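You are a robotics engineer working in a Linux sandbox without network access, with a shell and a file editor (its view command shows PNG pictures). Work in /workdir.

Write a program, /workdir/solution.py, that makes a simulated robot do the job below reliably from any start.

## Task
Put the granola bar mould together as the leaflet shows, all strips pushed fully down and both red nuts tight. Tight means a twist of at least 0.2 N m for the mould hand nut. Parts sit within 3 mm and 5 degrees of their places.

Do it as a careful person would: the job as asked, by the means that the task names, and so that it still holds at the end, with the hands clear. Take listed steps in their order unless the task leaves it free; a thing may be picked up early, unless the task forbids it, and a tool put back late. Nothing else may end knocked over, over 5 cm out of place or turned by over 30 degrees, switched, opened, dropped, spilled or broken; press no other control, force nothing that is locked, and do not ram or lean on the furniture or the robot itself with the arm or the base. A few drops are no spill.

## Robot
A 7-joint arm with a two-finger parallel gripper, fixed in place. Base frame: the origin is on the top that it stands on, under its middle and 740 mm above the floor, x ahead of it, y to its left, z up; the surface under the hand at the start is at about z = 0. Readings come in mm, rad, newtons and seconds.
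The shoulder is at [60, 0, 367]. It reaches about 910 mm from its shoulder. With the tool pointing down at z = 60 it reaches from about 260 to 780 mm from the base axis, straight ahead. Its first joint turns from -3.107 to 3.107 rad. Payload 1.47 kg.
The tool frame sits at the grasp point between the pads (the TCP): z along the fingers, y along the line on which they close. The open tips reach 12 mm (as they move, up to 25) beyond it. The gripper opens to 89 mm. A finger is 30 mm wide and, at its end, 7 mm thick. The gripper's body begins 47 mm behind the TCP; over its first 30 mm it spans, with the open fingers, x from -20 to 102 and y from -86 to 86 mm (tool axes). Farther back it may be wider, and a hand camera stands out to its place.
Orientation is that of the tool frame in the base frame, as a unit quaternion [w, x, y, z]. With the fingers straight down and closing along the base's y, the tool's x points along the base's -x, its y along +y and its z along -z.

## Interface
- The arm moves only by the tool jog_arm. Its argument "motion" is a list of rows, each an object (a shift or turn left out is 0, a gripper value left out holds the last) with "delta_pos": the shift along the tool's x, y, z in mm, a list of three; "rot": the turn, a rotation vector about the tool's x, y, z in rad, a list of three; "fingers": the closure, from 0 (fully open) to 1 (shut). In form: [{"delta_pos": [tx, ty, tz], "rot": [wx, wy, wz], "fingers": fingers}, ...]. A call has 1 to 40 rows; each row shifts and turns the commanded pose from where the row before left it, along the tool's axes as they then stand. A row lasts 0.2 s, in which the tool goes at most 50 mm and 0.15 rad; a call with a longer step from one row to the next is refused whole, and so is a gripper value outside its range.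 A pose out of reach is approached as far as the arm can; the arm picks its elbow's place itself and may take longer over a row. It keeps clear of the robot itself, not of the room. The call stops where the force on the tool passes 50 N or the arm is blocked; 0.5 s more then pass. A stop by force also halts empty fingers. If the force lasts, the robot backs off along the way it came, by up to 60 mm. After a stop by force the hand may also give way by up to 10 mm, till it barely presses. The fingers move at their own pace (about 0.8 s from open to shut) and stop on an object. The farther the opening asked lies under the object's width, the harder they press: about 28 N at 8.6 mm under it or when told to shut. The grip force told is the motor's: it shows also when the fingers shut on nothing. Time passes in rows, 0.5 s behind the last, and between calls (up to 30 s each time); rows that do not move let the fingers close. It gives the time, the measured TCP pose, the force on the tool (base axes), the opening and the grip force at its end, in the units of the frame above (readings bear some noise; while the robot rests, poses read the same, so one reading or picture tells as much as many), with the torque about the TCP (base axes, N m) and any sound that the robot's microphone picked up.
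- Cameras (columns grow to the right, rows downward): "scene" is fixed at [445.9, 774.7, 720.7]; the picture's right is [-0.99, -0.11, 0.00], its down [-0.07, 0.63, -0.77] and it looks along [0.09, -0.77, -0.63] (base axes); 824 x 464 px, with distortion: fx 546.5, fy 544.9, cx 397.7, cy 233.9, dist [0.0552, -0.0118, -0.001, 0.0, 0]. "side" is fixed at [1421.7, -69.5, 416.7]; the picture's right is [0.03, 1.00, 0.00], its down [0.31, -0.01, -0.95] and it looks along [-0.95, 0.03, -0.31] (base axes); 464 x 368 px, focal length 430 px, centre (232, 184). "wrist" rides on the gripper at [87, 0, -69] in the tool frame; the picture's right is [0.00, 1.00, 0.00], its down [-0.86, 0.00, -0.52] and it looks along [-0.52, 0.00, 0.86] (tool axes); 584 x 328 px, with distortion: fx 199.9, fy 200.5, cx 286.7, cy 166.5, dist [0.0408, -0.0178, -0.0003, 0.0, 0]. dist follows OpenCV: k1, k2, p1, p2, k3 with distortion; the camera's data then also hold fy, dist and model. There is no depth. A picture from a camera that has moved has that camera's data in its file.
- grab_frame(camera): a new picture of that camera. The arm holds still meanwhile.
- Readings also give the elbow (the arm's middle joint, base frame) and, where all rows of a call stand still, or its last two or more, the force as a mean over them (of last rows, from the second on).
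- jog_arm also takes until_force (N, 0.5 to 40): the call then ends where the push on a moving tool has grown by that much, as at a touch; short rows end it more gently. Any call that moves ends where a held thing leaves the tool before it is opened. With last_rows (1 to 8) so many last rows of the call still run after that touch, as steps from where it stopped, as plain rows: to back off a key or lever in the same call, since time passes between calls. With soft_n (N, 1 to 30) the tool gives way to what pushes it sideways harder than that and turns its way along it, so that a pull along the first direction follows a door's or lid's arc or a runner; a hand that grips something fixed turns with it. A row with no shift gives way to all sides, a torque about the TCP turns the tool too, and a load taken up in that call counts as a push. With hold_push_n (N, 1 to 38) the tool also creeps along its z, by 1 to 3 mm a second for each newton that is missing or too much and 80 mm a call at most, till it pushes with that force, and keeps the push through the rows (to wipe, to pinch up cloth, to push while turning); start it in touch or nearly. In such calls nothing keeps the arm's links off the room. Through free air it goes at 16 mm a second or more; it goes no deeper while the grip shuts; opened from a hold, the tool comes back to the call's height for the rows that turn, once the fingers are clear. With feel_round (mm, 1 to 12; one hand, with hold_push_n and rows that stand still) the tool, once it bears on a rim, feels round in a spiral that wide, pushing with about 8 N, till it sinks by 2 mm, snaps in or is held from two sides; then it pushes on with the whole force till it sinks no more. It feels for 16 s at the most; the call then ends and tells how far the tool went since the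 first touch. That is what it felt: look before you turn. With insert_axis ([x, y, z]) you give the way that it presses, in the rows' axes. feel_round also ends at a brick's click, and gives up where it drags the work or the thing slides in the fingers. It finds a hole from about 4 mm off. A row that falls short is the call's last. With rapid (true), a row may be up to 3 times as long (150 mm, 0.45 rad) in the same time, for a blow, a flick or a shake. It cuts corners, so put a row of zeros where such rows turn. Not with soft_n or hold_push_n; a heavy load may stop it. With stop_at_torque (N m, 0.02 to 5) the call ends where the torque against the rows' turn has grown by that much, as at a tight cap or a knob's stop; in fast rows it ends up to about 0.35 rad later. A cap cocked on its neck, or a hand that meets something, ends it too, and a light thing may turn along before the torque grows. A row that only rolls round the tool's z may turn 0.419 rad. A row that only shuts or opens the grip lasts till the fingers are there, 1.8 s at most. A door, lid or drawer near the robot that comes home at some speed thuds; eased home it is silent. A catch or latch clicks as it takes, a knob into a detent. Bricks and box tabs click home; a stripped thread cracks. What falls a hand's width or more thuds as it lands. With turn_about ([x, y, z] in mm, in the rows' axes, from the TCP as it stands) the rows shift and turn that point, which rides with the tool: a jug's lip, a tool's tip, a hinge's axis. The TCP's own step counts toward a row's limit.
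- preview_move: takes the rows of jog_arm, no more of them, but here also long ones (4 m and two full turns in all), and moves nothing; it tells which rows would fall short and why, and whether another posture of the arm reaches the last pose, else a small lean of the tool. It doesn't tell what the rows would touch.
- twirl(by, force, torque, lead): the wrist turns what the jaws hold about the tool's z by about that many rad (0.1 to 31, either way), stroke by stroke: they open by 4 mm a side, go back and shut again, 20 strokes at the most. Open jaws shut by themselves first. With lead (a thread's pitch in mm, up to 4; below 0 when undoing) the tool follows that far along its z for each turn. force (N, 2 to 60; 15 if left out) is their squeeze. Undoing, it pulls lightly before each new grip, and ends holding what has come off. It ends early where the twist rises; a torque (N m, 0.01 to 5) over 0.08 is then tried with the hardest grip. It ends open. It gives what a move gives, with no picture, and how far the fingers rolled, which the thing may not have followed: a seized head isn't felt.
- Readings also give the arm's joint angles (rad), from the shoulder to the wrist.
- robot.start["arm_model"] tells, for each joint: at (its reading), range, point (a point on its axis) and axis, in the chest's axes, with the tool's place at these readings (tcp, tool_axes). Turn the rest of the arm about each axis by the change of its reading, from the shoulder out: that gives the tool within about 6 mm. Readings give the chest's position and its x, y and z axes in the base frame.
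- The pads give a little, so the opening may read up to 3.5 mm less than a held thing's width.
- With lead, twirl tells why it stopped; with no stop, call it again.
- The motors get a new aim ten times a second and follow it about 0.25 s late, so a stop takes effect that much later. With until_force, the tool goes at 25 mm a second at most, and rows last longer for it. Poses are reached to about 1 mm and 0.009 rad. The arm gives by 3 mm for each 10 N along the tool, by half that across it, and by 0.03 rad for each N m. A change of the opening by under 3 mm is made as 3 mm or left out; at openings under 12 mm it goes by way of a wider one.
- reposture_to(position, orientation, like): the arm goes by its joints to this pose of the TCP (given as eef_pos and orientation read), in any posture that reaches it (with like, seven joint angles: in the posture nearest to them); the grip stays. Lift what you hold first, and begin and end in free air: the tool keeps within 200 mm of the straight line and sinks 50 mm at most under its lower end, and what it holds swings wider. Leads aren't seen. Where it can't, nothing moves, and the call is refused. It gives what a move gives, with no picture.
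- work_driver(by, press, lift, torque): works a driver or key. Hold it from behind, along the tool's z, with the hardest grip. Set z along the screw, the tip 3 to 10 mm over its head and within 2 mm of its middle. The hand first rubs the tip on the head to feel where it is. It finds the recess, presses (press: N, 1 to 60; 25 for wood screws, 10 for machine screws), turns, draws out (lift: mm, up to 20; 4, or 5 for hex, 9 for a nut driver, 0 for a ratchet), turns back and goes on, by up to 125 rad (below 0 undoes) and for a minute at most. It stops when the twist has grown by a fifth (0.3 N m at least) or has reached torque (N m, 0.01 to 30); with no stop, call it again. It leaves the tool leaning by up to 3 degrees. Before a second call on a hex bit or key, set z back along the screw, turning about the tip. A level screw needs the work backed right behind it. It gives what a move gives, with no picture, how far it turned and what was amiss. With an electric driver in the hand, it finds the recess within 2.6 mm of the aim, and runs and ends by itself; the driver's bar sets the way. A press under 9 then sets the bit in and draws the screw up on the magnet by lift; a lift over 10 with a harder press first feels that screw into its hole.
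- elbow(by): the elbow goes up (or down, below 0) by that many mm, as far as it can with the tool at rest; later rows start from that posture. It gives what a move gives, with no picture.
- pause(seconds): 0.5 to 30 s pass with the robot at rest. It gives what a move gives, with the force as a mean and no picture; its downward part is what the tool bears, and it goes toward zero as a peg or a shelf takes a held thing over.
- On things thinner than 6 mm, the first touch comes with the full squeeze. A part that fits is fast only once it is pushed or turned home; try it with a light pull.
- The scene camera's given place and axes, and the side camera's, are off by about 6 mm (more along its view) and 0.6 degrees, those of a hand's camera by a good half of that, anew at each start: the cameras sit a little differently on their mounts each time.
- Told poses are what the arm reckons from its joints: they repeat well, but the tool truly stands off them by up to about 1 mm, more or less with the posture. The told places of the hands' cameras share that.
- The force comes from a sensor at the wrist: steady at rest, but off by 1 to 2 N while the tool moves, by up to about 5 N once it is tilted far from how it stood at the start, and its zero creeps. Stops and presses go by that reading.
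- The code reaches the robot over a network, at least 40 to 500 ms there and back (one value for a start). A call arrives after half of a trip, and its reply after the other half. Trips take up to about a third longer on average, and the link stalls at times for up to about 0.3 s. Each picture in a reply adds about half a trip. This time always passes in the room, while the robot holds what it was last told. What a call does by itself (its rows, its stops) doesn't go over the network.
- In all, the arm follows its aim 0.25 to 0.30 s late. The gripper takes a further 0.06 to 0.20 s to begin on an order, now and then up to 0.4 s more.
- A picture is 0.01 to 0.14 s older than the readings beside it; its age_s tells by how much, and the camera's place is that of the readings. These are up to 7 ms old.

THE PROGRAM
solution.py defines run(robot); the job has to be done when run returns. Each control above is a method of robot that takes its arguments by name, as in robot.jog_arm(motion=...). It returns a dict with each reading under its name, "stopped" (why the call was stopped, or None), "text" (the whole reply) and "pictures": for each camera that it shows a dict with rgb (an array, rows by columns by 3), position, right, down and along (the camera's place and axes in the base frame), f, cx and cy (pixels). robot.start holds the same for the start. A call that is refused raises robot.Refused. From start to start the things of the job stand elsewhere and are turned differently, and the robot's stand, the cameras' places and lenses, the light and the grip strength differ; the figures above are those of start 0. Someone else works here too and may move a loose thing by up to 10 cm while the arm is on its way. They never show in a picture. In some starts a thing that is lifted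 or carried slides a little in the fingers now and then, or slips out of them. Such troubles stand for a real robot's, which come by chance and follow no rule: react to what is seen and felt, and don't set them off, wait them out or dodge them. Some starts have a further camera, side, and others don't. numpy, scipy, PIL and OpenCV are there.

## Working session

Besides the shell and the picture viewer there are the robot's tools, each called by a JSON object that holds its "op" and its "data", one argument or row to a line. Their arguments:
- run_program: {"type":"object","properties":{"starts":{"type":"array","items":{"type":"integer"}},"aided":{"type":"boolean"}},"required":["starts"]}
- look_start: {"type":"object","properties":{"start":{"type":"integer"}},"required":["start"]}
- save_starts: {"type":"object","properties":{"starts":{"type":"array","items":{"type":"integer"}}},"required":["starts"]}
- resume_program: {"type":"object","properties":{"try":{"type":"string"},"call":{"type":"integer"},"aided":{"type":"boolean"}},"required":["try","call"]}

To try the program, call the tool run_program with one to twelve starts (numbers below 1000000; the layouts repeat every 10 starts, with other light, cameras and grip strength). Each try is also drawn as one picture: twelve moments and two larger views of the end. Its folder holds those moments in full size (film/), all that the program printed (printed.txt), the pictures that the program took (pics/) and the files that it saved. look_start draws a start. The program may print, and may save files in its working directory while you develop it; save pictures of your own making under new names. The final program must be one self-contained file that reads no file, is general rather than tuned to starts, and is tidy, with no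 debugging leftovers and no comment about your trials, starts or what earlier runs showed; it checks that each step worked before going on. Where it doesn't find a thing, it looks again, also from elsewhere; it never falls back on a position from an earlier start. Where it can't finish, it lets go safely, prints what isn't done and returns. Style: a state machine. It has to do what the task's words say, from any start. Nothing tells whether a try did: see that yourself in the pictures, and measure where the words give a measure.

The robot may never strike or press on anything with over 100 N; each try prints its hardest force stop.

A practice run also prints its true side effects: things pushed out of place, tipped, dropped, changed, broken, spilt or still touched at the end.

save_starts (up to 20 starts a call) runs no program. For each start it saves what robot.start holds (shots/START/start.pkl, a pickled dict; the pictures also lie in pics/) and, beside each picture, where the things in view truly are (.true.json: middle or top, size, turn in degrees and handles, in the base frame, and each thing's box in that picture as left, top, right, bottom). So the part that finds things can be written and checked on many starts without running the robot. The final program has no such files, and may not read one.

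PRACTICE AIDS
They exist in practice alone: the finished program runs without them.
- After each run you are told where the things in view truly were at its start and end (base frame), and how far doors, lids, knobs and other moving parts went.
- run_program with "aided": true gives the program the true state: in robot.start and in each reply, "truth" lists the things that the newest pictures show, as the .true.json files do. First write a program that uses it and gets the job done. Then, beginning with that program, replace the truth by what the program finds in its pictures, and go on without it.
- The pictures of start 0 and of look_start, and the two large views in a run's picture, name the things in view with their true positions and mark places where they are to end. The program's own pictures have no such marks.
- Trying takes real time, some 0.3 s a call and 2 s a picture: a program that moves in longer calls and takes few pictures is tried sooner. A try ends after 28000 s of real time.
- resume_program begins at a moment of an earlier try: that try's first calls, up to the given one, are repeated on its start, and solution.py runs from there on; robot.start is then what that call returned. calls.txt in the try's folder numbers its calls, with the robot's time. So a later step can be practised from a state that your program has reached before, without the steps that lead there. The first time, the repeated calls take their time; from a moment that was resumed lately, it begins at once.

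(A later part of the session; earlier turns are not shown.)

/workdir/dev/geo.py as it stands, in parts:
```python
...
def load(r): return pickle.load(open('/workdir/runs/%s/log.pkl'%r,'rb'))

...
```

```bash
cd /workdir && ls && ls dev runs && cat dev/base2.py && cat dev/e14.py
```

```text
__pycache__
dev
pics
runs
shots
solution.py
start0
v
dev:
an1.py
base.py
base2.py
cal0.npy
e1.py
e10.py
e11.py
e12.py
e13.py
e14.py
e2.py
e3.py
e4.py
e5.py
e6.py
e7.py
e8.py
e9.py
fit1.py
geo.py
mont.py

runs:
002_start0
003_start0
004_start0
005_start0
006_start3
007_start0
008_start0
009_start0
010_start0
011_start0
012_start1
012_start15
012_start2
012_start3
012_start4
012_start6
013_start0
014_start0
015_start0
016_start0
017_start0
018_start0
019_start10
019_start11
019_start12
019_start13
019_start14
019_start16
019_start17
019_start19
019_start7
019_start8
import math, pickle
import numpy as np
import cv2
from scipy.spatial.transform import Rotation as Rot
np.set_printoptions(precision=2, suppress=True, linewidth=200)
def quat_R(q):
    return Rot.from_quat([q[1], q[2], q[3], q[0]]).as_matrix()
def R_quat(R):
    x, y, z, w = Rot.from_matrix(R).as_quat()
    return [float(w), float(x), float(y), float(z)]
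def down(deg, pitch=0.0, roll=0.0):
    t = math.radians(deg); c, s = math.cos(t), math.sin(t)
    R = np.array([[-c, -s, 0], [-s, c, 0], [0, 0, -1.0]])
    return R @ Rot.from_rotvec([0, math.radians(pitch), 0]).as_matrix() @ Rot.from_rotvec([math.radians(roll), 0, 0]).as_matrix()
def Rz(deg): return Rot.from_rotvec([0,0,math.radians(deg)]).as_matrix()
def V(*a): return np.array(a,float)
class Arm:
    def __init__(s, robot):
        s.r = robot; s.log = []; s.take(robot.start); s.cp, s.cR = s.p.copy(), s.R.copy(); s.truth={}
    def take(s, rep):
        if 'eef_pos' in rep:
            s.rep = rep; s.p = np.array(rep['eef_pos'], float); s.R = quat_R(rep['orientation'])
        return rep
    def sync(s): s.cp, s.cR = s.p.copy(), s.R.copy()
    def rows(s, p, R, step=45, astep=0.14, fingers=None):
        p = np.array(p, float)
        rv = Rot.from_matrix(s.cR.T @ R).as_rotvec()
        n = max(1, int(math.ceil(max(np.linalg.norm(p - s.cp) / step, np.linalg.norm(rv) / astep))))
        out = []
        for i in range(n):
            Ri = s.cR @ Rot.from_rotvec(rv * i / n).as_matrix()
            row = dict(delta_pos=(Ri.T @ (p - s.cp) / n).tolist(), rot=(rv / n).tolist())
            if fingers is not None: row['fingers'] = fingers
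            out.append(row)
        return out
    def show(s, tag, rep, p=None, R=None):
        e = '' if p is None else 'err %s %s' % (s.p - p, Rot.from_matrix(s.R @ R.T).as_rotvec()*1000)
        print(tag, s.p, e, 'F', rep['ft_force'], 'T', rep['torque'], 'w', rep['gripper_width'], rep['grip_force'], 't', rep['time'], rep['stopped'] or '', [(k,v) for k,v in rep.items() if k not in ('time','eef_pos','orientation','ft_force','torque','gripper_width','grip_force','joint angles','elbow','chest position','chest axes','stopped','text','pictures','truth') and 'joints allow' not in k] or '')
    def go(s, p, R=None, step=45, fingers=None, wait=0, tag='go', **kw):
        R = s.cR if R is None else R; p = np.array(p, float)
        d = np.linalg.norm(p - s.cp); a = np.linalg.norm(Rot.from_matrix(s.cR.T @ R).as_rotvec())
        rep = s.take(s.r.jog_arm(motion=s.rows(p, R, step, fingers=fingers) + [{}] * wait, **kw))
        s.show(tag, rep, p, R)
        if rep['stopped'] or 'soft_n' in kw or 'hold_push_n' in kw: s.sync()
        else:
            free = np.linalg.norm(rep['ft_force']) < 6 and wait > 0
            k = min(.8, .2 + d / 400) * free; ka = min(.6, .2 + a/3) * free
            s.cp = p + k * (s.p - p); s.cR = Rot.from_rotvec(ka * Rot.from_matrix(s.R @ R.T).as_rotvec()).as_matrix() @ R
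        return rep
    def up(s, z, **kw): return s.go([s.cp[0], s.cp[1], z], **kw)
    def grip(s, w):
        rep = s.take(s.r.jog_arm(motion=[dict(fingers=min(1, max(0, 1 - w / 88.8)))])); s.show('grip', rep)
        return rep
    def call(s, name, **kw):
        rep = s.take(getattr(s.r, name)(**kw)); s.show(name, rep); s.sync(); return rep
    def pic(s, cam='wrist', tag=''):
        rep = s.r.grab_frame(camera=cam); s.take(rep)
        s.log.append(dict(tag=tag, cam=cam, pic=rep['pictures'][cam], p=s.p.copy(), R=s.R.copy(), w=s.rep['gripper_width'], truth=rep.get('truth')))

        return rep.get('truth')
    def save(s):
        pickle.dump(s.log, open('log.pkl', 'wb'))
import sys
def run(robot):
    sys.stdout = open('out.txt', 'w')
    a = Arm(robot); a.show = lambda tag, rep, p=None, R=None: (Arm.show(a, tag, rep, p, R) if (rep['stopped'] and tag != 'insert') or rep.get('heard') else None)
    a.known = {}
    try: work(a, robot)
    finally: a.save(); sys.stdout.close(); sys.stdout = sys.__stdout__
def look(a, tag, cam='wrist'):
    T = a.pic(cam, tag=tag)
    for t in T:
        L = a.known.setdefault(t['name'], [])
        if not any(np.linalg.norm(V(*t['centre']) - V(*o['centre'])) < 3.5 for o in L):
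            if a.started and not (a.holding == t['name']): print('   NEW', tag, t)
            L.append(t)
    return T
def near(T, name, p):
    L = [t for t in T if t['name'] == name]
    return min(L, key=lambda t: np.linalg.norm(V(*t['centre']) - p)) if L else None
def inhand(a, name, tag):
    t = near(look(a, tag), name, a.p)
    if t: print('   HAND', name, tag, a.R.T @ (V(*t['centre']) - a.p), 'yaw', t['yaw'], 'tilt', t['tilt'], t['foot_top_z'], 'w', a.rep['gripper_width'], a.rep['grip_force'])
    return t
def slab(a, T):
    t = near(T, 'bar mould slab', a.p)
    if t: a.S = V(t['centre'][0] + .4, t['centre'][1] + .4, 0); a.yaw = t['yaw']
def elbow(a):
    e = V(*a.rep['elbow']) - V(60, 0, 0); d = (a.p - V(60, 0, 0)) * V(1, 1, 0); d /= np.linalg.norm(d)
    off = e[1] * d[0] - e[0] * d[1]
    if abs(off) > 70:
        a.call('elbow', by=150); print('   elbow', round(off), a.rep['joint angles'], a.rep['elbow'])
def lost(a, name):
    if a.rep['gripper_width'] < 2.5 or (a.rep['stopped'] and 'left' in a.rep['stopped']):
        print('   LOST', name, 'at', a.p, a.rep['stopped']); a.holding = None
        a.grip(60); a.up(max(a.p[2], 200), wait=2); T = look(a, 'lost'); look(a, 'lost', 'scene'); t = near(T, name, V(*a.job[0]['centre'])); print('   LANDED', a.job[0]['centre'], t)
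        if t and t['tilt'] < 6 and t['foot_top_z'][0] < 20 and len(a.jobs) < 17:
            a.jobs.insert([i for i, j in enumerate(a.jobs) if j is a.job or (j[0] is a.job[0])][0] + 1, (t, a.job[1], a.job[2]))
        return True
def work(a, robot):
    a.started = False; a.holding = None
    a.up(380)
    a.call('reposture_to', position=[520, -60, 330], orientation=R_quat(down(135)), like=[-0.13, 0.1, 0, 1.9, 0, 1.1, 0.65])
    for az, r in ((0, 450), (35, 350), (-22, 640)):
        a.go([r * math.cos(math.radians(az)), r * math.sin(math.radians(az)), 340], down(180 + az, 20), wait=2); slab(a, look(a, 'survey'))
    a.started = True
    T0 = {k: sorted(v, key=lambda t: t['centre'][0]) for k, v in a.known.items()}
    for th, pitch, z, back in ((255, 0, 220, 0), (225, 0, 150, 25), (180, 15, 230, 50), (135, 0, 150, -20), (135, 15, 230, 40), (75, 0, 220, -10)):
        a.go(a.S + V(0, 0, z) - down(th)[:, 0] * back, down(th, pitch), wait=3); slab(a, look(a, 'cal'))
    jobs = [(t, 0, v) for t, v in zip(T0['long rail'], (52, 0, -52))] + [(t, u, 0) for t, u in zip(T0['end wall'] + T0['bar divider'], (83.5, -83.5, 49.2, 16.4, -16.4, -49.2))]
    jobs += [(T0['pressing plate'][0], 0, 0), (T0['clamp bar'][0], 0, 0)] + [(t, u, 0) for t, u in zip(T0['mould hand nut'], (109, -109))]
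    for t, u, v in jobs:
        a.job = (t, u, v); a.jobs = jobs
        name = t['name']; print('JOB', name, t['centre'])
        off, tipz, opening, rise, entry, turn = {'long rail': (0, 15, 20, 12, 6, 0), 'end wall': (-28, 14, 22, 18, 30, 90), 'bar divider': (-24, 14, 20, 18, 30, 90), 'pressing plate': (0, 21.5, 44, 41, 7, 0), 'clamp bar': (20, 8, 42, 63, 27, 0), 'mould hand nut': (0, 7.5, 40, 90, 12, 45)}[name]
        def grasp(t):
            yaw = 225 if 'nut' in name else (t['yaw'] - 45) % 180 + 45
            c = V(*t['centre']) + down(yaw)[:, 0] * off
            pitch = float(np.clip((math.hypot(c[0] - 60, c[1]) - 660) / 5, 0, 12))
            R = down(yaw, pitch)
            return V(c[0], c[1], tipz) - R[:, 2] * 25, R, pitch
        g, R, pitch = grasp(t)
        a.go(V(g[0] - (g[0] - 450) * .08, g[1], 175), down(225 if 'nut' in name else 135, 10), wait=2, fingers=0.3); elbow(a)
        t = near(look(a, 'over'), name, V(*t['centre'])); g, R, pitch = grasp(t)
        a.go(g + V(0, 0, 55), R, wait=2, fingers=1 - opening / 88.8)
        t2 = near(look(a, 'near'), name, V(*t['centre']))
        if t2['centre'] != t['centre']:
            t = t2; g, R, pitch = grasp(t); a.go(g + V(0, 0, 55), R, wait=2)
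        a.go(g, R, step=10, wait=1); a.grip(0); a.holding = name
        inhand(a, name, 'held'); zg = a.p[2]
        if lost(a, name): continue
        a.up(zg + 22, step=10)
        if lost(a, name): continue
        if 'clamp' in name: a.go(a.cp + V(35, 0, 0), step=20)
        a.go(V(a.cp[0] - 30 * (pitch > 0), a.cp[1], 180), wait=2, step=30)
        if lost(a, name): continue
        inhand(a, name, 'lifted')
        def place():
            R = down(a.yaw + turn, pitch)
            return a.S + Rz(a.yaw) @ V(u, v, 0) + down(a.yaw + turn)[:, 0] * off - R[:, 2] * 25 * V(1, 1, 0), R
        P, R = place()
        a.go(P + V(0, 0, 180), R, wait=2)
        if lost(a, name): continue
        inhand(a, name, 'above'); slab(a, a.log[-1]['truth']); P, R = place()
        zs = zg + rise
        probe = {'long rail': (0, -14 if v > 0 else 14), 'end wall': (-16 * np.sign(u), -10), 'bar divider': (12, -10), 'pressing plate': (0, 14), 'clamp bar': (0, 9), 'mould hand nut': (6.4, -6.4)}[name]
        Q = P + Rz(a.yaw) @ V(*probe, 0)
        a.go(Q + V(0, 0, zs + entry + 25), R, step=25, wait=2)
        if lost(a, name): continue
        inhand(a, name, 'hover')
        a.go(Q + V(0, 0, zs + entry - 5), R, step=1.5, until_force=8, tag='insert'); print('   probe %.1f' % (a.p[2] - zs - entry)); zs = a.p[2] - entry
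        inhand(a, name, 'probe')
        a.up(zs + entry + 4); a.go(P + V(0, 0, zs + entry + 4), R, wait=2)
        for du, dv in ((0, 0), (1.5, 1.5), (-1.5, -1.5), (1.5, -1.5), (-1.5, 1.5)):
            d = Rz(a.yaw) @ V(du, dv, 0)
            if du: a.up(a.p[2] + 4); a.go(V(*(P + d)[:2], a.cp[2]), R, wait=1)
            a.go(P + d + V(0, 0, zs - 4), R, step=1.5, until_force=5, tag='insert'); left = a.p[2] - zs
            if left > 1.5:
                a.take(robot.jog_arm(motion=[{}] * 20, hold_push_n=10, soft_n=1.5)); a.sync()
            print('   try', du, dv, '%.1f %.1f' % (left, a.p[2] - zs))
            if a.p[2] - zs < 1.5: break
        print('   depth left %.1f' % (a.p[2] - zs))
        inhand(a, name, 'in')
        a.grip(opening - 3); a.up(a.p[2] + 25, step=10); a.up(190, wait=2, fingers=None); t = near(look(a, 'after'), name, a.S + Rz(a.yaw) @ V(u, v, 50))
        print('   AFTER', Rz(a.yaw).T @ (V(*t['centre']) - a.S) - V(u, v, 0), t['yaw'], t['tilt']); a.holding = None
```

```bash
cd /workdir && cat dev/geo.py && cat dev/fit1.py && cat dev/e10.py && cat dev/mont.py
```

```text
import sys, cv2, numpy as np, pickle, math
from scipy.spatial.transform import Rotation as Rot
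sys.path.insert(0,'/workdir/dev')
from mont import mont
np.set_printoptions(precision=3, suppress=True, linewidth=160)
def camRt(pic, cal=None):
    R=np.array([pic['right'],pic['down'],pic['along']],float).T
    u,_,vt=np.linalg.svd(R); R=u@vt
    t=np.array(pic['position'],float)
    if cal is not None:
        t=t+R@cal[:3]; R=R@Rot.from_rotvec(cal[3:6]).as_matrix()
    return R,t
def proj(pic,P,cal=None):
    R,t=camRt(pic,cal)
    Q=(np.asarray(P,float)-t)@R
    x=Q[...,0]/Q[...,2]; y=Q[...,1]/Q[...,2]
    k1,k2,p1,p2,k3=pic.get('dist',[0]*5)
    r2=x*x+y*y; g=1+k1*r2+k2*r2*r2
    xd=x*g+2*p1*x*y+p2*(r2+2*x*x); yd=y*g+p1*(r2+2*y*y)+2*p2*x*y
    s=1+(cal[6] if cal is not None and len(cal)>6 else 0)
    uv=np.stack([pic['f']*s*xd+pic['cx'],pic.get('fy',pic['f'])*s*yd+pic['cy']],-1)
    uv[(Q[...,2]<5)|(r2>3.2)]=-1e4
    return uv
def frame(c,yaw):
    t=math.radians(yaw); return np.array([[math.cos(t),-math.sin(t),0],[math.sin(t),math.cos(t),0],[0,0,1.]]),np.array(c,float)
def rect(pic,o,a,b,ra,rb,res,cal=None):
    A,B=np.meshgrid(np.arange(ra[0],ra[1],res),np.arange(rb[1],rb[0],-res))
    P=o+A[...,None]*a+B[...,None]*b
    uv=proj(pic,P,cal).astype(np.float32)
    return cv2.remap(np.ascontiguousarray(pic['rgb'][:,:,::-1]),uv[...,0],uv[...,1],cv2.INTER_CUBIC)
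def grid(im,ra,rb,res,st=10):
    for a in np.arange(math.ceil(ra[0]/st)*st,ra[1],st):
        x=int(round((a-ra[0])/res)); cv2.line(im,(x,0),(x,8 if a%50 else 16),(0,0,255),1)
        if a%50==0: cv2.putText(im,'%d'%a,(x+2,26),0,0.4,(0,0,255),1)
    for b in np.arange(math.ceil(rb[0]/st)*st,rb[1],st):
        y=int(round((rb[1]-b)/res)); cv2.line(im,(0,y),(8 if b%50 else 16,y),(0,0,255),1)
        if b%50==0: cv2.putText(im,'%d'%b,(18,y+4),0,0.4,(0,0,255),1)
    return im
def load(r): return pickle.load(open('/workdir/runs/%s/log.pkl'%r,'rb'))

from scipy.optimize import least_squares
from scipy.ndimage import map_coordinates
def seg(a,b,step=3.0,trim=1.5):
    a=np.array(a,float); b=np.array(b,float); L=np.linalg.norm(b-a)
    n=max(1,int(round((L-2*trim)/step)))
    s=(trim+(L-2*trim)*(np.arange(n)+.5)/n)/L
    return a+s[:,None]*(b-a)
def find_edges(img,uv,n,reach,pol):
    s=np.arange(-reach-1.5,reach+1.51,0.25)
    t=np.stack([-n[:,1],n[:,0]],-1)
    prof=0
    for k in (-1,0,1):
        q=uv[:,None]+s[None,:,None]*n[:,None]+k*t[:,None]
        prof=prof+map_coordinates(img,[q[...,1],q[...,0]],order=1,mode='nearest')/3
    g=(prof[:,4:]-prof[:,:-4]); s=s[2:-2]
    g=np.where(pol[:,None]==0,np.abs(g),g*pol[:,None])
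    gg=g*np.exp(-.5*(s/(reach*.9))**2); gg[:,:4]=0; gg[:,-4:]=0
    i=gg.argmax(1).clip(4,len(s)-5); r=np.arange(len(i))
    idx=i[:,None]+np.arange(-4,5); w=np.maximum(g[r[:,None],idx]-.5*g[r,i][:,None],0)+1e-9
    d=(w*s[idx]).sum(1)/w.sum(1)
    return d,g[r,i]
from geo import *
L=load('003_start0'); L2=load('002_start0'); L5=load('005_start0')
E=[L[i] for i in (6,7,8,9,10,11,12,13,15,16,17,18)]+[L2[i] for i in (0,1,7,8,9,10,11)]+L5[19:]
names=['cx','cy','cz','rx','ry','rz','fs','x','y','yaw','h','pitch','gw','gl','hl','hw','bias','hg']
x0=np.array([2.3,0,3,0.002,0,-0.005,0,463.5,-73.4,135,20,52,3,98,125,75,0.,19])
def model(x):
    h,p,gw,gl,hl,hw=x[10:16]; P=[];N=[];K=[]; hg=x[17]
    s=np.linspace(-.96,.96,48)
    for c in (-p,0,p):
        for sg in (-1,1):
            P+=[np.stack([s*gl,s*0+c+sg*gw,s*0+hg],1)]; N+=[np.tile([0,sg,0],(len(s),1))]; K+=[0]*len(s)
            t=np.array([-1.2,0,1.2]); P+=[np.stack([t*0+sg*gl,c+t,t*0+h],1)]; N+=[np.tile([sg,0,0],(3,1))]; K+=[0]*3
    for sg in (-1,1):
        P+=[np.stack([s*hl,s*0+sg*hw,s*0+h],1)]; N+=[np.tile([0,-sg,0],(len(s),1))]; K+=[1]*len(s)
        P+=[np.stack([s*0+sg*hl,s*hw,s*0+h],1)]; N+=[np.tile([-sg,0,0],(len(s),1))]; K+=[1]*len(s)
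    P=np.vstack(P);N=np.vstack(N).astype(float)
    F,o=frame([x[7],x[8],0],x[9])
    return P@F.T+o,N@F.T,np.array(K)
x=x0.copy()
for reach in (4,2.5,2,2):
    P,N,K=model(x); T=np.cross(N,[0,0,1]); obs=[]
    for e in E:
        pic=e['pic']; uv=proj(pic,P,x[:7]); t=proj(pic,P+T*.5,x[:7])-uv; t/=np.linalg.norm(t,axis=1)[:,None]+1e-9
        n=np.stack([-t[:,1],t[:,0]],1); n*=np.sign(((proj(pic,P+N*.5,x[:7])-uv)*n).sum(1))[:,None]
        g=pic['rgb'].astype(np.float32).mean(2)
        C=camRt(pic,x[:7])[1]
        d,s=find_edges(g,uv,n,reach,np.ones(len(uv)))
        ok=(uv[:,0]>8)&(uv[:,0]<576)&(uv[:,1]>5)&(uv[:,1]<322)&(s>12)&((K==0)|(((C-P)*N).sum(1)>0))
        obs.append((ok,uv+d[:,None]*n,n))
    def res(x):
        P,N,K=model(x); r=[]
        for e,(ok,m,n) in zip(E,obs):
            r.append((((proj(e['pic'],P,x[:7])-m)*n).sum(1)-x[16])[ok])
        return np.concatenate(r+[np.ones(1000)*x[6]*100])
    s=least_squares(res,x,loss='cauchy',f_scale=reach/8,x_scale='jac'); x=s.x
    print(reach,np.median(np.abs(s.fun)),dict(zip(names,np.round(x,4).tolist())))
P,N,K=model(x)
for e,(ok,m,n) in list(zip(E,obs))[-8:]:
    def r1(y):
        z=x.copy(); z[7:11]+=y; z[17]+=y[3]; return (((proj(e['pic'],model(z)[0],x[:7])-m)*n).sum(1)-x[16])[ok]
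    s=least_squares(r1,np.zeros(4),loss='cauchy',f_scale=.25)
    print(e['p'],s.x,np.median(np.abs(s.fun)),ok.sum())
np.save('/workdir/dev/cal0.npy',x)
def run(robot):
    a = Arm(robot)
    try: work(a, robot)
    finally: a.save()
def tr(T,*names): print([(x['name'],x['centre'],x['yaw'],x['tilt'],x['foot_top_z']) for x in T if any(n in x['name'] for n in names)])
def J(a): print('   J', a.rep['joint angles'], a.rep['elbow'])
def roll(a, ang, dz=0, **kw):
    n = int(math.ceil(abs(ang) / .4))
    rep = a.take(a.r.jog_arm(motion=[dict(rot=[0, 0, ang / n], delta_pos=[0, 0, dz / n]) for _ in range(n)], **kw)); a.show('roll %.1f' % ang, rep); J(a); a.sync(); return rep
def work(a, robot):
    a.grip(44); a.up(220, wait=2); J(a)
    a.go([340, 220, 200], down(135, 10), wait=2)
    T = a.pic(tag='survey')
    S = V(463.5, -73.4, 0); F = Rz(135)
    for t, u in zip([t for t in T if 'nut' in t['name']], (109, -109)):
        c = V(*t['centre']); R = down(135)
        a.go([c[0], c[1], 110], R, wait=2, fingers=0.55)
        a.up(12 + 24, step=20, wait=1); a.grip(0); zg = a.p[2]
        a.up(180, step=25, wait=2)
        P = S + F @ V(u, 0, 0)
        a.go(P + V(0, 0, 180), down(135), wait=2); J(a)
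        zs = zg + 102
        a.go(P + V(0, 0, zs + 8), down(135), step=25, wait=2); J(a)
        a.go(P + V(0, 0, zs - 20), down(135), step=2, until_force=6, tag='insert'); print('depth left', a.p[2] - zs); tr(a.pic(tag='in'), 'nut')
        roll(a, 1.0)
        a.grip(36)
        for i in range(14):
            roll(a, -3.2); a.grip(0)
            r = roll(a, 3.2, stop_at_torque=0.3)
            a.grip(36)
            if i%3==0 or r['stopped']: tr(a.pic(tag='twirl'), 'nut', 'slab')
            if r['stopped']: break
        a.grip(50); a.up(200, wait=2); tr(a.pic(tag='after'), 'nut', 'slab')
import sys, cv2, numpy as np, pickle
def mont(ims, out, cols=2, sc=1.6, labels=None):
    o=[]
    for i,im in enumerate(ims):
        im=cv2.resize(im,None,fx=sc,fy=sc,interpolation=cv2.INTER_CUBIC)
        if labels: cv2.putText(im,str(labels[i]),(5,20),0,0.6,(0,0,255),2)
        o.append(im)
    H=max(i.shape[0] for i in o); W=max(i.shape[1] for i in o)
    o=[cv2.copyMakeBorder(i,0,H-i.shape[0],0,W-i.shape[1],cv2.BORDER_CONSTANT) for i in o]
    while len(o)%cols: o.append(o[0]*0)
    cv2.imwrite(out,np.vstack([np.hstack(o[i:i+cols]) for i in range(0,len(o),cols)]))
if __name__=='__main__':
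    L=pickle.load(open(sys.argv[1]+'/log.pkl','rb'))
    idx=[int(x) for x in sys.argv[3].split(',')]
    sc=float(sys.argv[4]) if len(sys.argv)>4 else 1.6
    cols=int(sys.argv[5]) if len(sys.argv)>5 else 2
    mont([np.ascontiguousarray(L[i]['pic']['rgb'][:,:,::-1]) for i in idx], sys.argv[2], cols, sc, ['%d %s'%(i,L[i]['tag']) for i in idx])
```

View /workdir/start0/pics/000_scene.png

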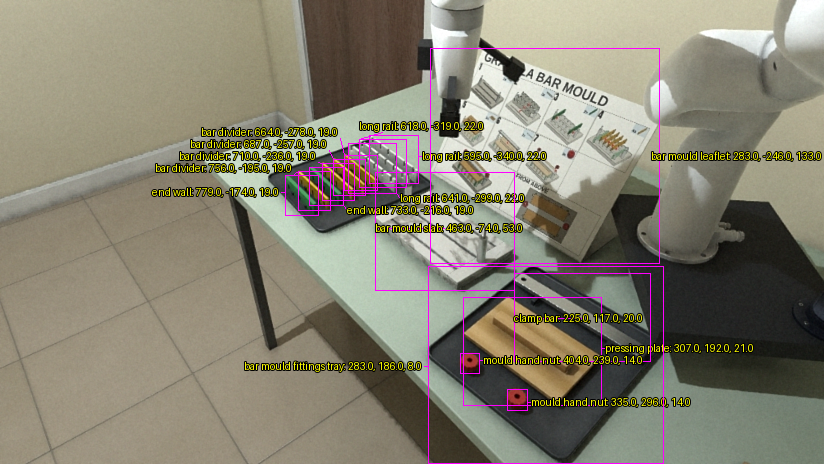

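```bash
cd /workdir && grep -n -v "HAND" runs/019_start13/out.txt | cut -c1-230 | sed -n 1,70p; python3 - <<'E'
import pickle
L=pickle.load(open('runs/019_start13/log.pkl','rb'))
print([(i,e['tag']) for i,e in enumerate(L)][:70])
E
```

```text
1:JOB long rail [615.0, -356.0, 22.0]
6:   probe -1.7
8:   try 0 0 0.0 0.0
9:   depth left 0.0
11:   AFTER [-0.    0.89 34.  ] 135.0 0
12:JOB long rail [638.0, -335.0, 22.0]
17:   probe -1.2
19:   try 0 0 4.4 -0.7
20:   depth left -0.7
22:   AFTER [-0.71  1.27 34.  ] 135.0 0
23:JOB long rail [660.0, -314.0, 22.0]
28:   probe 2.9
30:   try 0 0 -0.4 -0.4
31:   depth left -0.4
33:   AFTER [-0.71  0.95 34.  ] 135.0 0
34:JOB end wall [751.0, -229.0, 19.0]
36:go [ 699.7 -206.5  181.8] err [0.29 0.06 1.8 ] [-4.46 -0.92  1.07] F [-0.1, -0.1, 0.1] T [0.0, 0.0, 0.0] w 0.0 22.5 t 181.2 stopped in row 7: the held thing left the tool; the commanded pose is now the measured one [('mean forc
37:   LOST end wall at [ 699.7 -206.5  181.8] stopped in row 7: the held thing left the tool; the commanded pose is now the measured one
38:   NEW lost {'name': 'end wall', 'centre': [708.0, -147.0, 17.0], 'size': [132.0, 8.0, 30.0], 'yaw': 136.0, 'tilt': 88, 'foot_top_z': [4.0, 30.0]}
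39:   NEW lost {'name': 'bar divider', 'centre': [758.0, -204.0, 17.0], 'size': [132.0, 5.0, 30.0], 'yaw': 140.0, 'tilt': 90, 'foot_top_z': [9.0, 25.0]}
40:   NEW lost {'name': 'end wall', 'centre': [745.0, -252.0, 23.0], 'size': [132.0, 8.0, 30.0], 'yaw': 136.0, 'tilt': 3, 'foot_top_z': [4.0, 41.0]}
41:   NEW lost {'name': 'bar divider', 'centre': [731.0, -268.0, 15.0], 'size': [132.0, 5.0, 30.0], 'yaw': 134.0, 'tilt': 90, 'foot_top_z': [11.0, 19.0]}
42:   NEW lost {'name': 'bar divider', 'centre': [730.0, -318.0, 12.0], 'size': [132.0, 5.0, 30.0], 'yaw': 135.0, 'tilt': 90, 'foot_top_z': [4.0, 19.0]}
43:   NEW lost {'name': 'bar divider', 'centre': [681.0, -346.0, 14.0], 'size': [132.0, 5.0, 30.0], 'yaw': 141.0, 'tilt': 90, 'foot_top_z': [11.0, 18.0]}
44:   NEW lost {'name': 'bar mould parts tray', 'centre': [653.0, -250.0, 7.0], 'size': [260.0, 300.0, 13.0], 'yaw': 136.0, 'tilt': 0, 'foot_top_z': [0.0, 13.0]}
45:   LANDED [751.0, -229.0, 19.0] {'name': 'end wall', 'centre': [745.0, -252.0, 23.0], 'size': [132.0, 8.0, 30.0], 'yaw': 136.0, 'tilt': 3, 'foot_top_z': [4.0, 41.0]}
46:JOB end wall [745.0, -252.0, 23.0]
47:   NEW held {'name': 'bar divider', 'centre': [762.0, -205.0, 17.0], 'size': [132.0, 5.0, 30.0], 'yaw': 140.0, 'tilt': 90, 'foot_top_z': [9.0, 25.0]}
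48:   NEW held {'name': 'bar divider', 'centre': [736.0, -269.0, 22.0], 'size': [132.0, 5.0, 30.0], 'yaw': 136.0, 'tilt': 90, 'foot_top_z': [9.0, 35.0]}
49:   NEW held {'name': 'bar divider', 'centre': [734.0, -319.0, 12.0], 'size': [132.0, 5.0, 30.0], 'yaw': 135.0, 'tilt': 90, 'foot_top_z': [4.0, 19.0]}
50:   NEW held {'name': 'bar divider', 'centre': [685.0, -348.0, 14.0], 'size': [132.0, 5.0, 30.0], 'yaw': 141.0, 'tilt': 90, 'foot_top_z': [11.0, 18.0]}
51:   NEW held {'name': 'bar mould parts tray', 'centre': [657.0, -252.0, 7.0], 'size': [260.0, 300.0, 13.0], 'yaw': 136.0, 'tilt': 0, 'foot_top_z': [0.0, 13.0]}
56:   probe 8.7
58:   try 0 0 15.2 13.4
59:   try 1.5 1.5 14.4 14.2
60:   try -1.5 -1.5 14.4 13.5
61:   try 1.5 -1.5 14.6 14.1
62:   try -1.5 1.5 -0.4 -0.4
63:   depth left -0.4
65:   AFTER [ 1.35  0.57 37.  ] -135.0 1
66:JOB end wall [797.0, -187.0, 19.0]
68:   LOST end wall at [ 695.5 -129.8   46.2] None
69:   NEW lost {'name': 'end wall', 'centre': [719.0, -144.0, 17.0], 'size': [132.0, 8.0, 30.0], 'yaw': 135.0, 'tilt': 88, 'foot_top_z': [4.0, 30.0]}
70:   LANDED [797.0, -187.0, 19.0] {'name': 'end wall', 'centre': [719.0, -144.0, 17.0], 'size': [132.0, 8.0, 30.0], 'yaw': 135.0, 'tilt': 88, 'foot_top_z': [4.0, 30.0]}
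71:JOB bar divider [683.0, -293.0, 19.0]
73:   LOST bar divider at [ 715.6 -253.8   47.9] None
74:   NEW lost {'name': 'bar divider', 'centre': [746.0, -264.0, 15.0], 'size': [132.0, 5.0, 30.0], 'yaw': 137.0, 'tilt': 90, 'foot_top_z': [11.0, 19.0]}
75:   LANDED [683.0, -293.0, 19.0] {'name': 'bar divider', 'centre': [685.0, -349.0, 14.0], 'size': [132.0, 5.0, 30.0], 'yaw': 141.0, 'tilt': 90, 'foot_top_z': [11.0, 18.0]}
76:JOB bar divider [706.0, -271.0, 19.0]
78:   LOST bar divider at [ 728.  -246.3   48.1] None
79:   NEW lost {'name': 'bar divider', 'centre': [742.0, -274.0, 15.0], 'size': [132.0, 5.0, 30.0], 'yaw': 137.0, 'tilt': 90, 'foot_top_z': [11.0, 19.0]}
80:   LANDED [706.0, -271.0, 19.0] {'name': 'bar divider', 'centre': [742.0, -274.0, 15.0], 'size': [132.0, 5.0, 30.0], 'yaw': 137.0, 'tilt': 90, 'foot_top_z': [11.0, 19.0]}
81:JOB bar divider [729.0, -250.0, 19.0]
83:   LOST bar divider at [ 724.  -257.8   48.1] None
84:   LANDED [729.0, -250.0, 19.0] {'name': 'bar divider', 'centre': [752.0, -272.0, 15.0], 'size': [132.0, 5.0, 30.0], 'yaw': 136.0, 'tilt': 90, 'foot_top_z': [11.0, 18.0]}
85:JOB bar divider [774.0, -208.0, 19.0]
86:   NEW held {'name': 'end wall', 'centre': [721.0, -148.0, 17.0], 'size': [132.0, 8.0, 30.0], 'yaw': 138.0, 'tilt': 90, 'foot_top_z': [8.0, 26.0]}
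87:   NEW held {'name': 'bar mould parts tray', 'centre': [657.0, -257.0, 7.0], 'size': [260.0, 300.0, 13.0], 'yaw': 135.0, 'tilt': 0, 'foot_top_z': [0.0, 13.0]}
89:   LOST bar divider at [ 746.8 -189.5   53.9] None
90:   NEW lost {'name': 'end wall', 'centre': [725.0, -141.0, 17.0], 'size': [132.0, 8.0, 30.0], 'yaw': 146.0, 'tilt': 90, 'foot_top_z': [13.0, 21.0]}
91:   LANDED [774.0, -208.0, 19.0] {'name': 'bar divider', 'centre': [763.0, -211.0, 15.0], 'size': [132.0, 5.0, 30.0], 'yaw': 141.0, 'tilt': 89, 'foot_top_z': [4.0, 25.0]}
92:JOB pressing plate [295.0, 159.0, 21.0]
97:   probe 0.3
99:   try 0 0 0.5 0.5
100:   depth left 0.5
102:   AFTER [ 1.41  0.57 62.  ] 135.0 0
103:JOB clamp bar [205.0, 94.0, 20.0]
104:   elbow -145 [0.988, -0.988, -0.625, 3.156, -0.82, 1.023, 1.892] [-36.0, -201.0, 564.0]
109:   probe -0.9
111:   try 0 0 12.4 -0.5
[(0, 'survey'), (1, 'survey'), (2, 'survey'), (3, 'cal'), (4, 'cal'), (5, 'cal'), (6, 'cal'), (7, 'cal'), (8, 'cal'), (9, 'over'), (10, 'near'), (11, 'held'), (12, 'lifted'), (13, 'above'), (14, 'hover'), (15, 'probe'), (16, 'in'), (17, 'after'), (18, 'over'), (19, 'near'), (20, 'held'), (21, 'lifted'), (22, 'above'), (23, 'hover'), (24, 'probe'), (25, 'in'), (26, 'after'), (27, 'over'), (28, 'near'), (29, 'held'), (30, 'lifted'), (31, 'above'), (32, 'hover'), (33, 'probe'), (34, 'in'), (35, 'after'), (36, 'over'), (37, 'near'), (38, 'held'), (39, 'lost'), (40, 'lost'), (41, 'over'), (42, 'near'), (43, 'held'), (44, 'lifted'), (45, 'above'), (46, 'hover'), (47, 'probe'), (48, 'in'), (49, 'after'), (50, 'over'), (51, 'near'), (52, 'held'), (53, 'lost'), (54, 'lost'), (55, 'over'), (56, 'near'), (57, 'held'), (58, 'lost'), (59, 'lost'), (60, 'over'), (61, 'near'), (62, 'held'), (63, 'lost'), (64, 'lost'), (65, 'over'), (66, 'near'),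 (67, 'held'), (68, 'lost'), (69, 'lost')]
```

```bash
cd /workdir && sed -n 34,37p runs/019_start13/out.txt | cut -c1-400; python3 dev/mont.py runs/019_start13 v/a.png 37,38,39,40 1.5 2; cat runs/019_start13/calls.txt | sed -n 95,125p
```

```text
JOB end wall [751.0, -229.0, 19.0]
   HAND end wall held [28.8   0.58 24.31] yaw 133.0 tilt 0 [4.0, 34.0] w 17.3 28.1
go [ 699.7 -206.5  181.8] err [0.29 0.06 1.8 ] [-4.46 -0.92  1.07] F [-0.1, -0.1, 0.1] T [0.0, 0.0, 0.0] w 0.0 22.5 t 181.2 stopped in row 7: the held thing left the tool; the commanded pose is now the measured one [('mean force', [-0.05, -0.11, 0.41]), ('stopped in row 7', 'the held thing left the tool; the commanded pose is now the measured one')]
   LOST end wall at [ 699.7 -206.5  181.8] stopped in row 7: the held thing left the tool; the commanded pose is now the measured one
95 169.8 s grab_frame
96 171.8 s jog_arm
97 172.5 s grab_frame
98 175.1 s jog_arm
99 176.7 s jog_arm
100 177.2 s grab_frame
101 179.0 s jog_arm
102 181.2 s jog_arm
103 183.0 s jog_arm
104 184.8 s jog_arm
105 185.3 s grab_frame
106 186.0 s grab_frame
107 187.8 s jog_arm
108 188.4 s grab_frame
109 190.6 s jog_arm
110 191.2 s grab_frame
111 193.8 s jog_arm
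112 195.4 s jog_arm
113 195.8 s grab_frame
114 198.0 s jog_arm
115 200.3 s jog_arm
116 200.7 s grab_frame
117 204.8 s jog_arm
118 205.2 s grab_frame
119 207.4 s jog_arm
120 207.9 s grab_frame
121 212.5 s jog_arm
122 213.1 s grab_frame
123 214.5 s jog_arm
124 216.3 s jog_arm
125 220.7 s jog_arm
```

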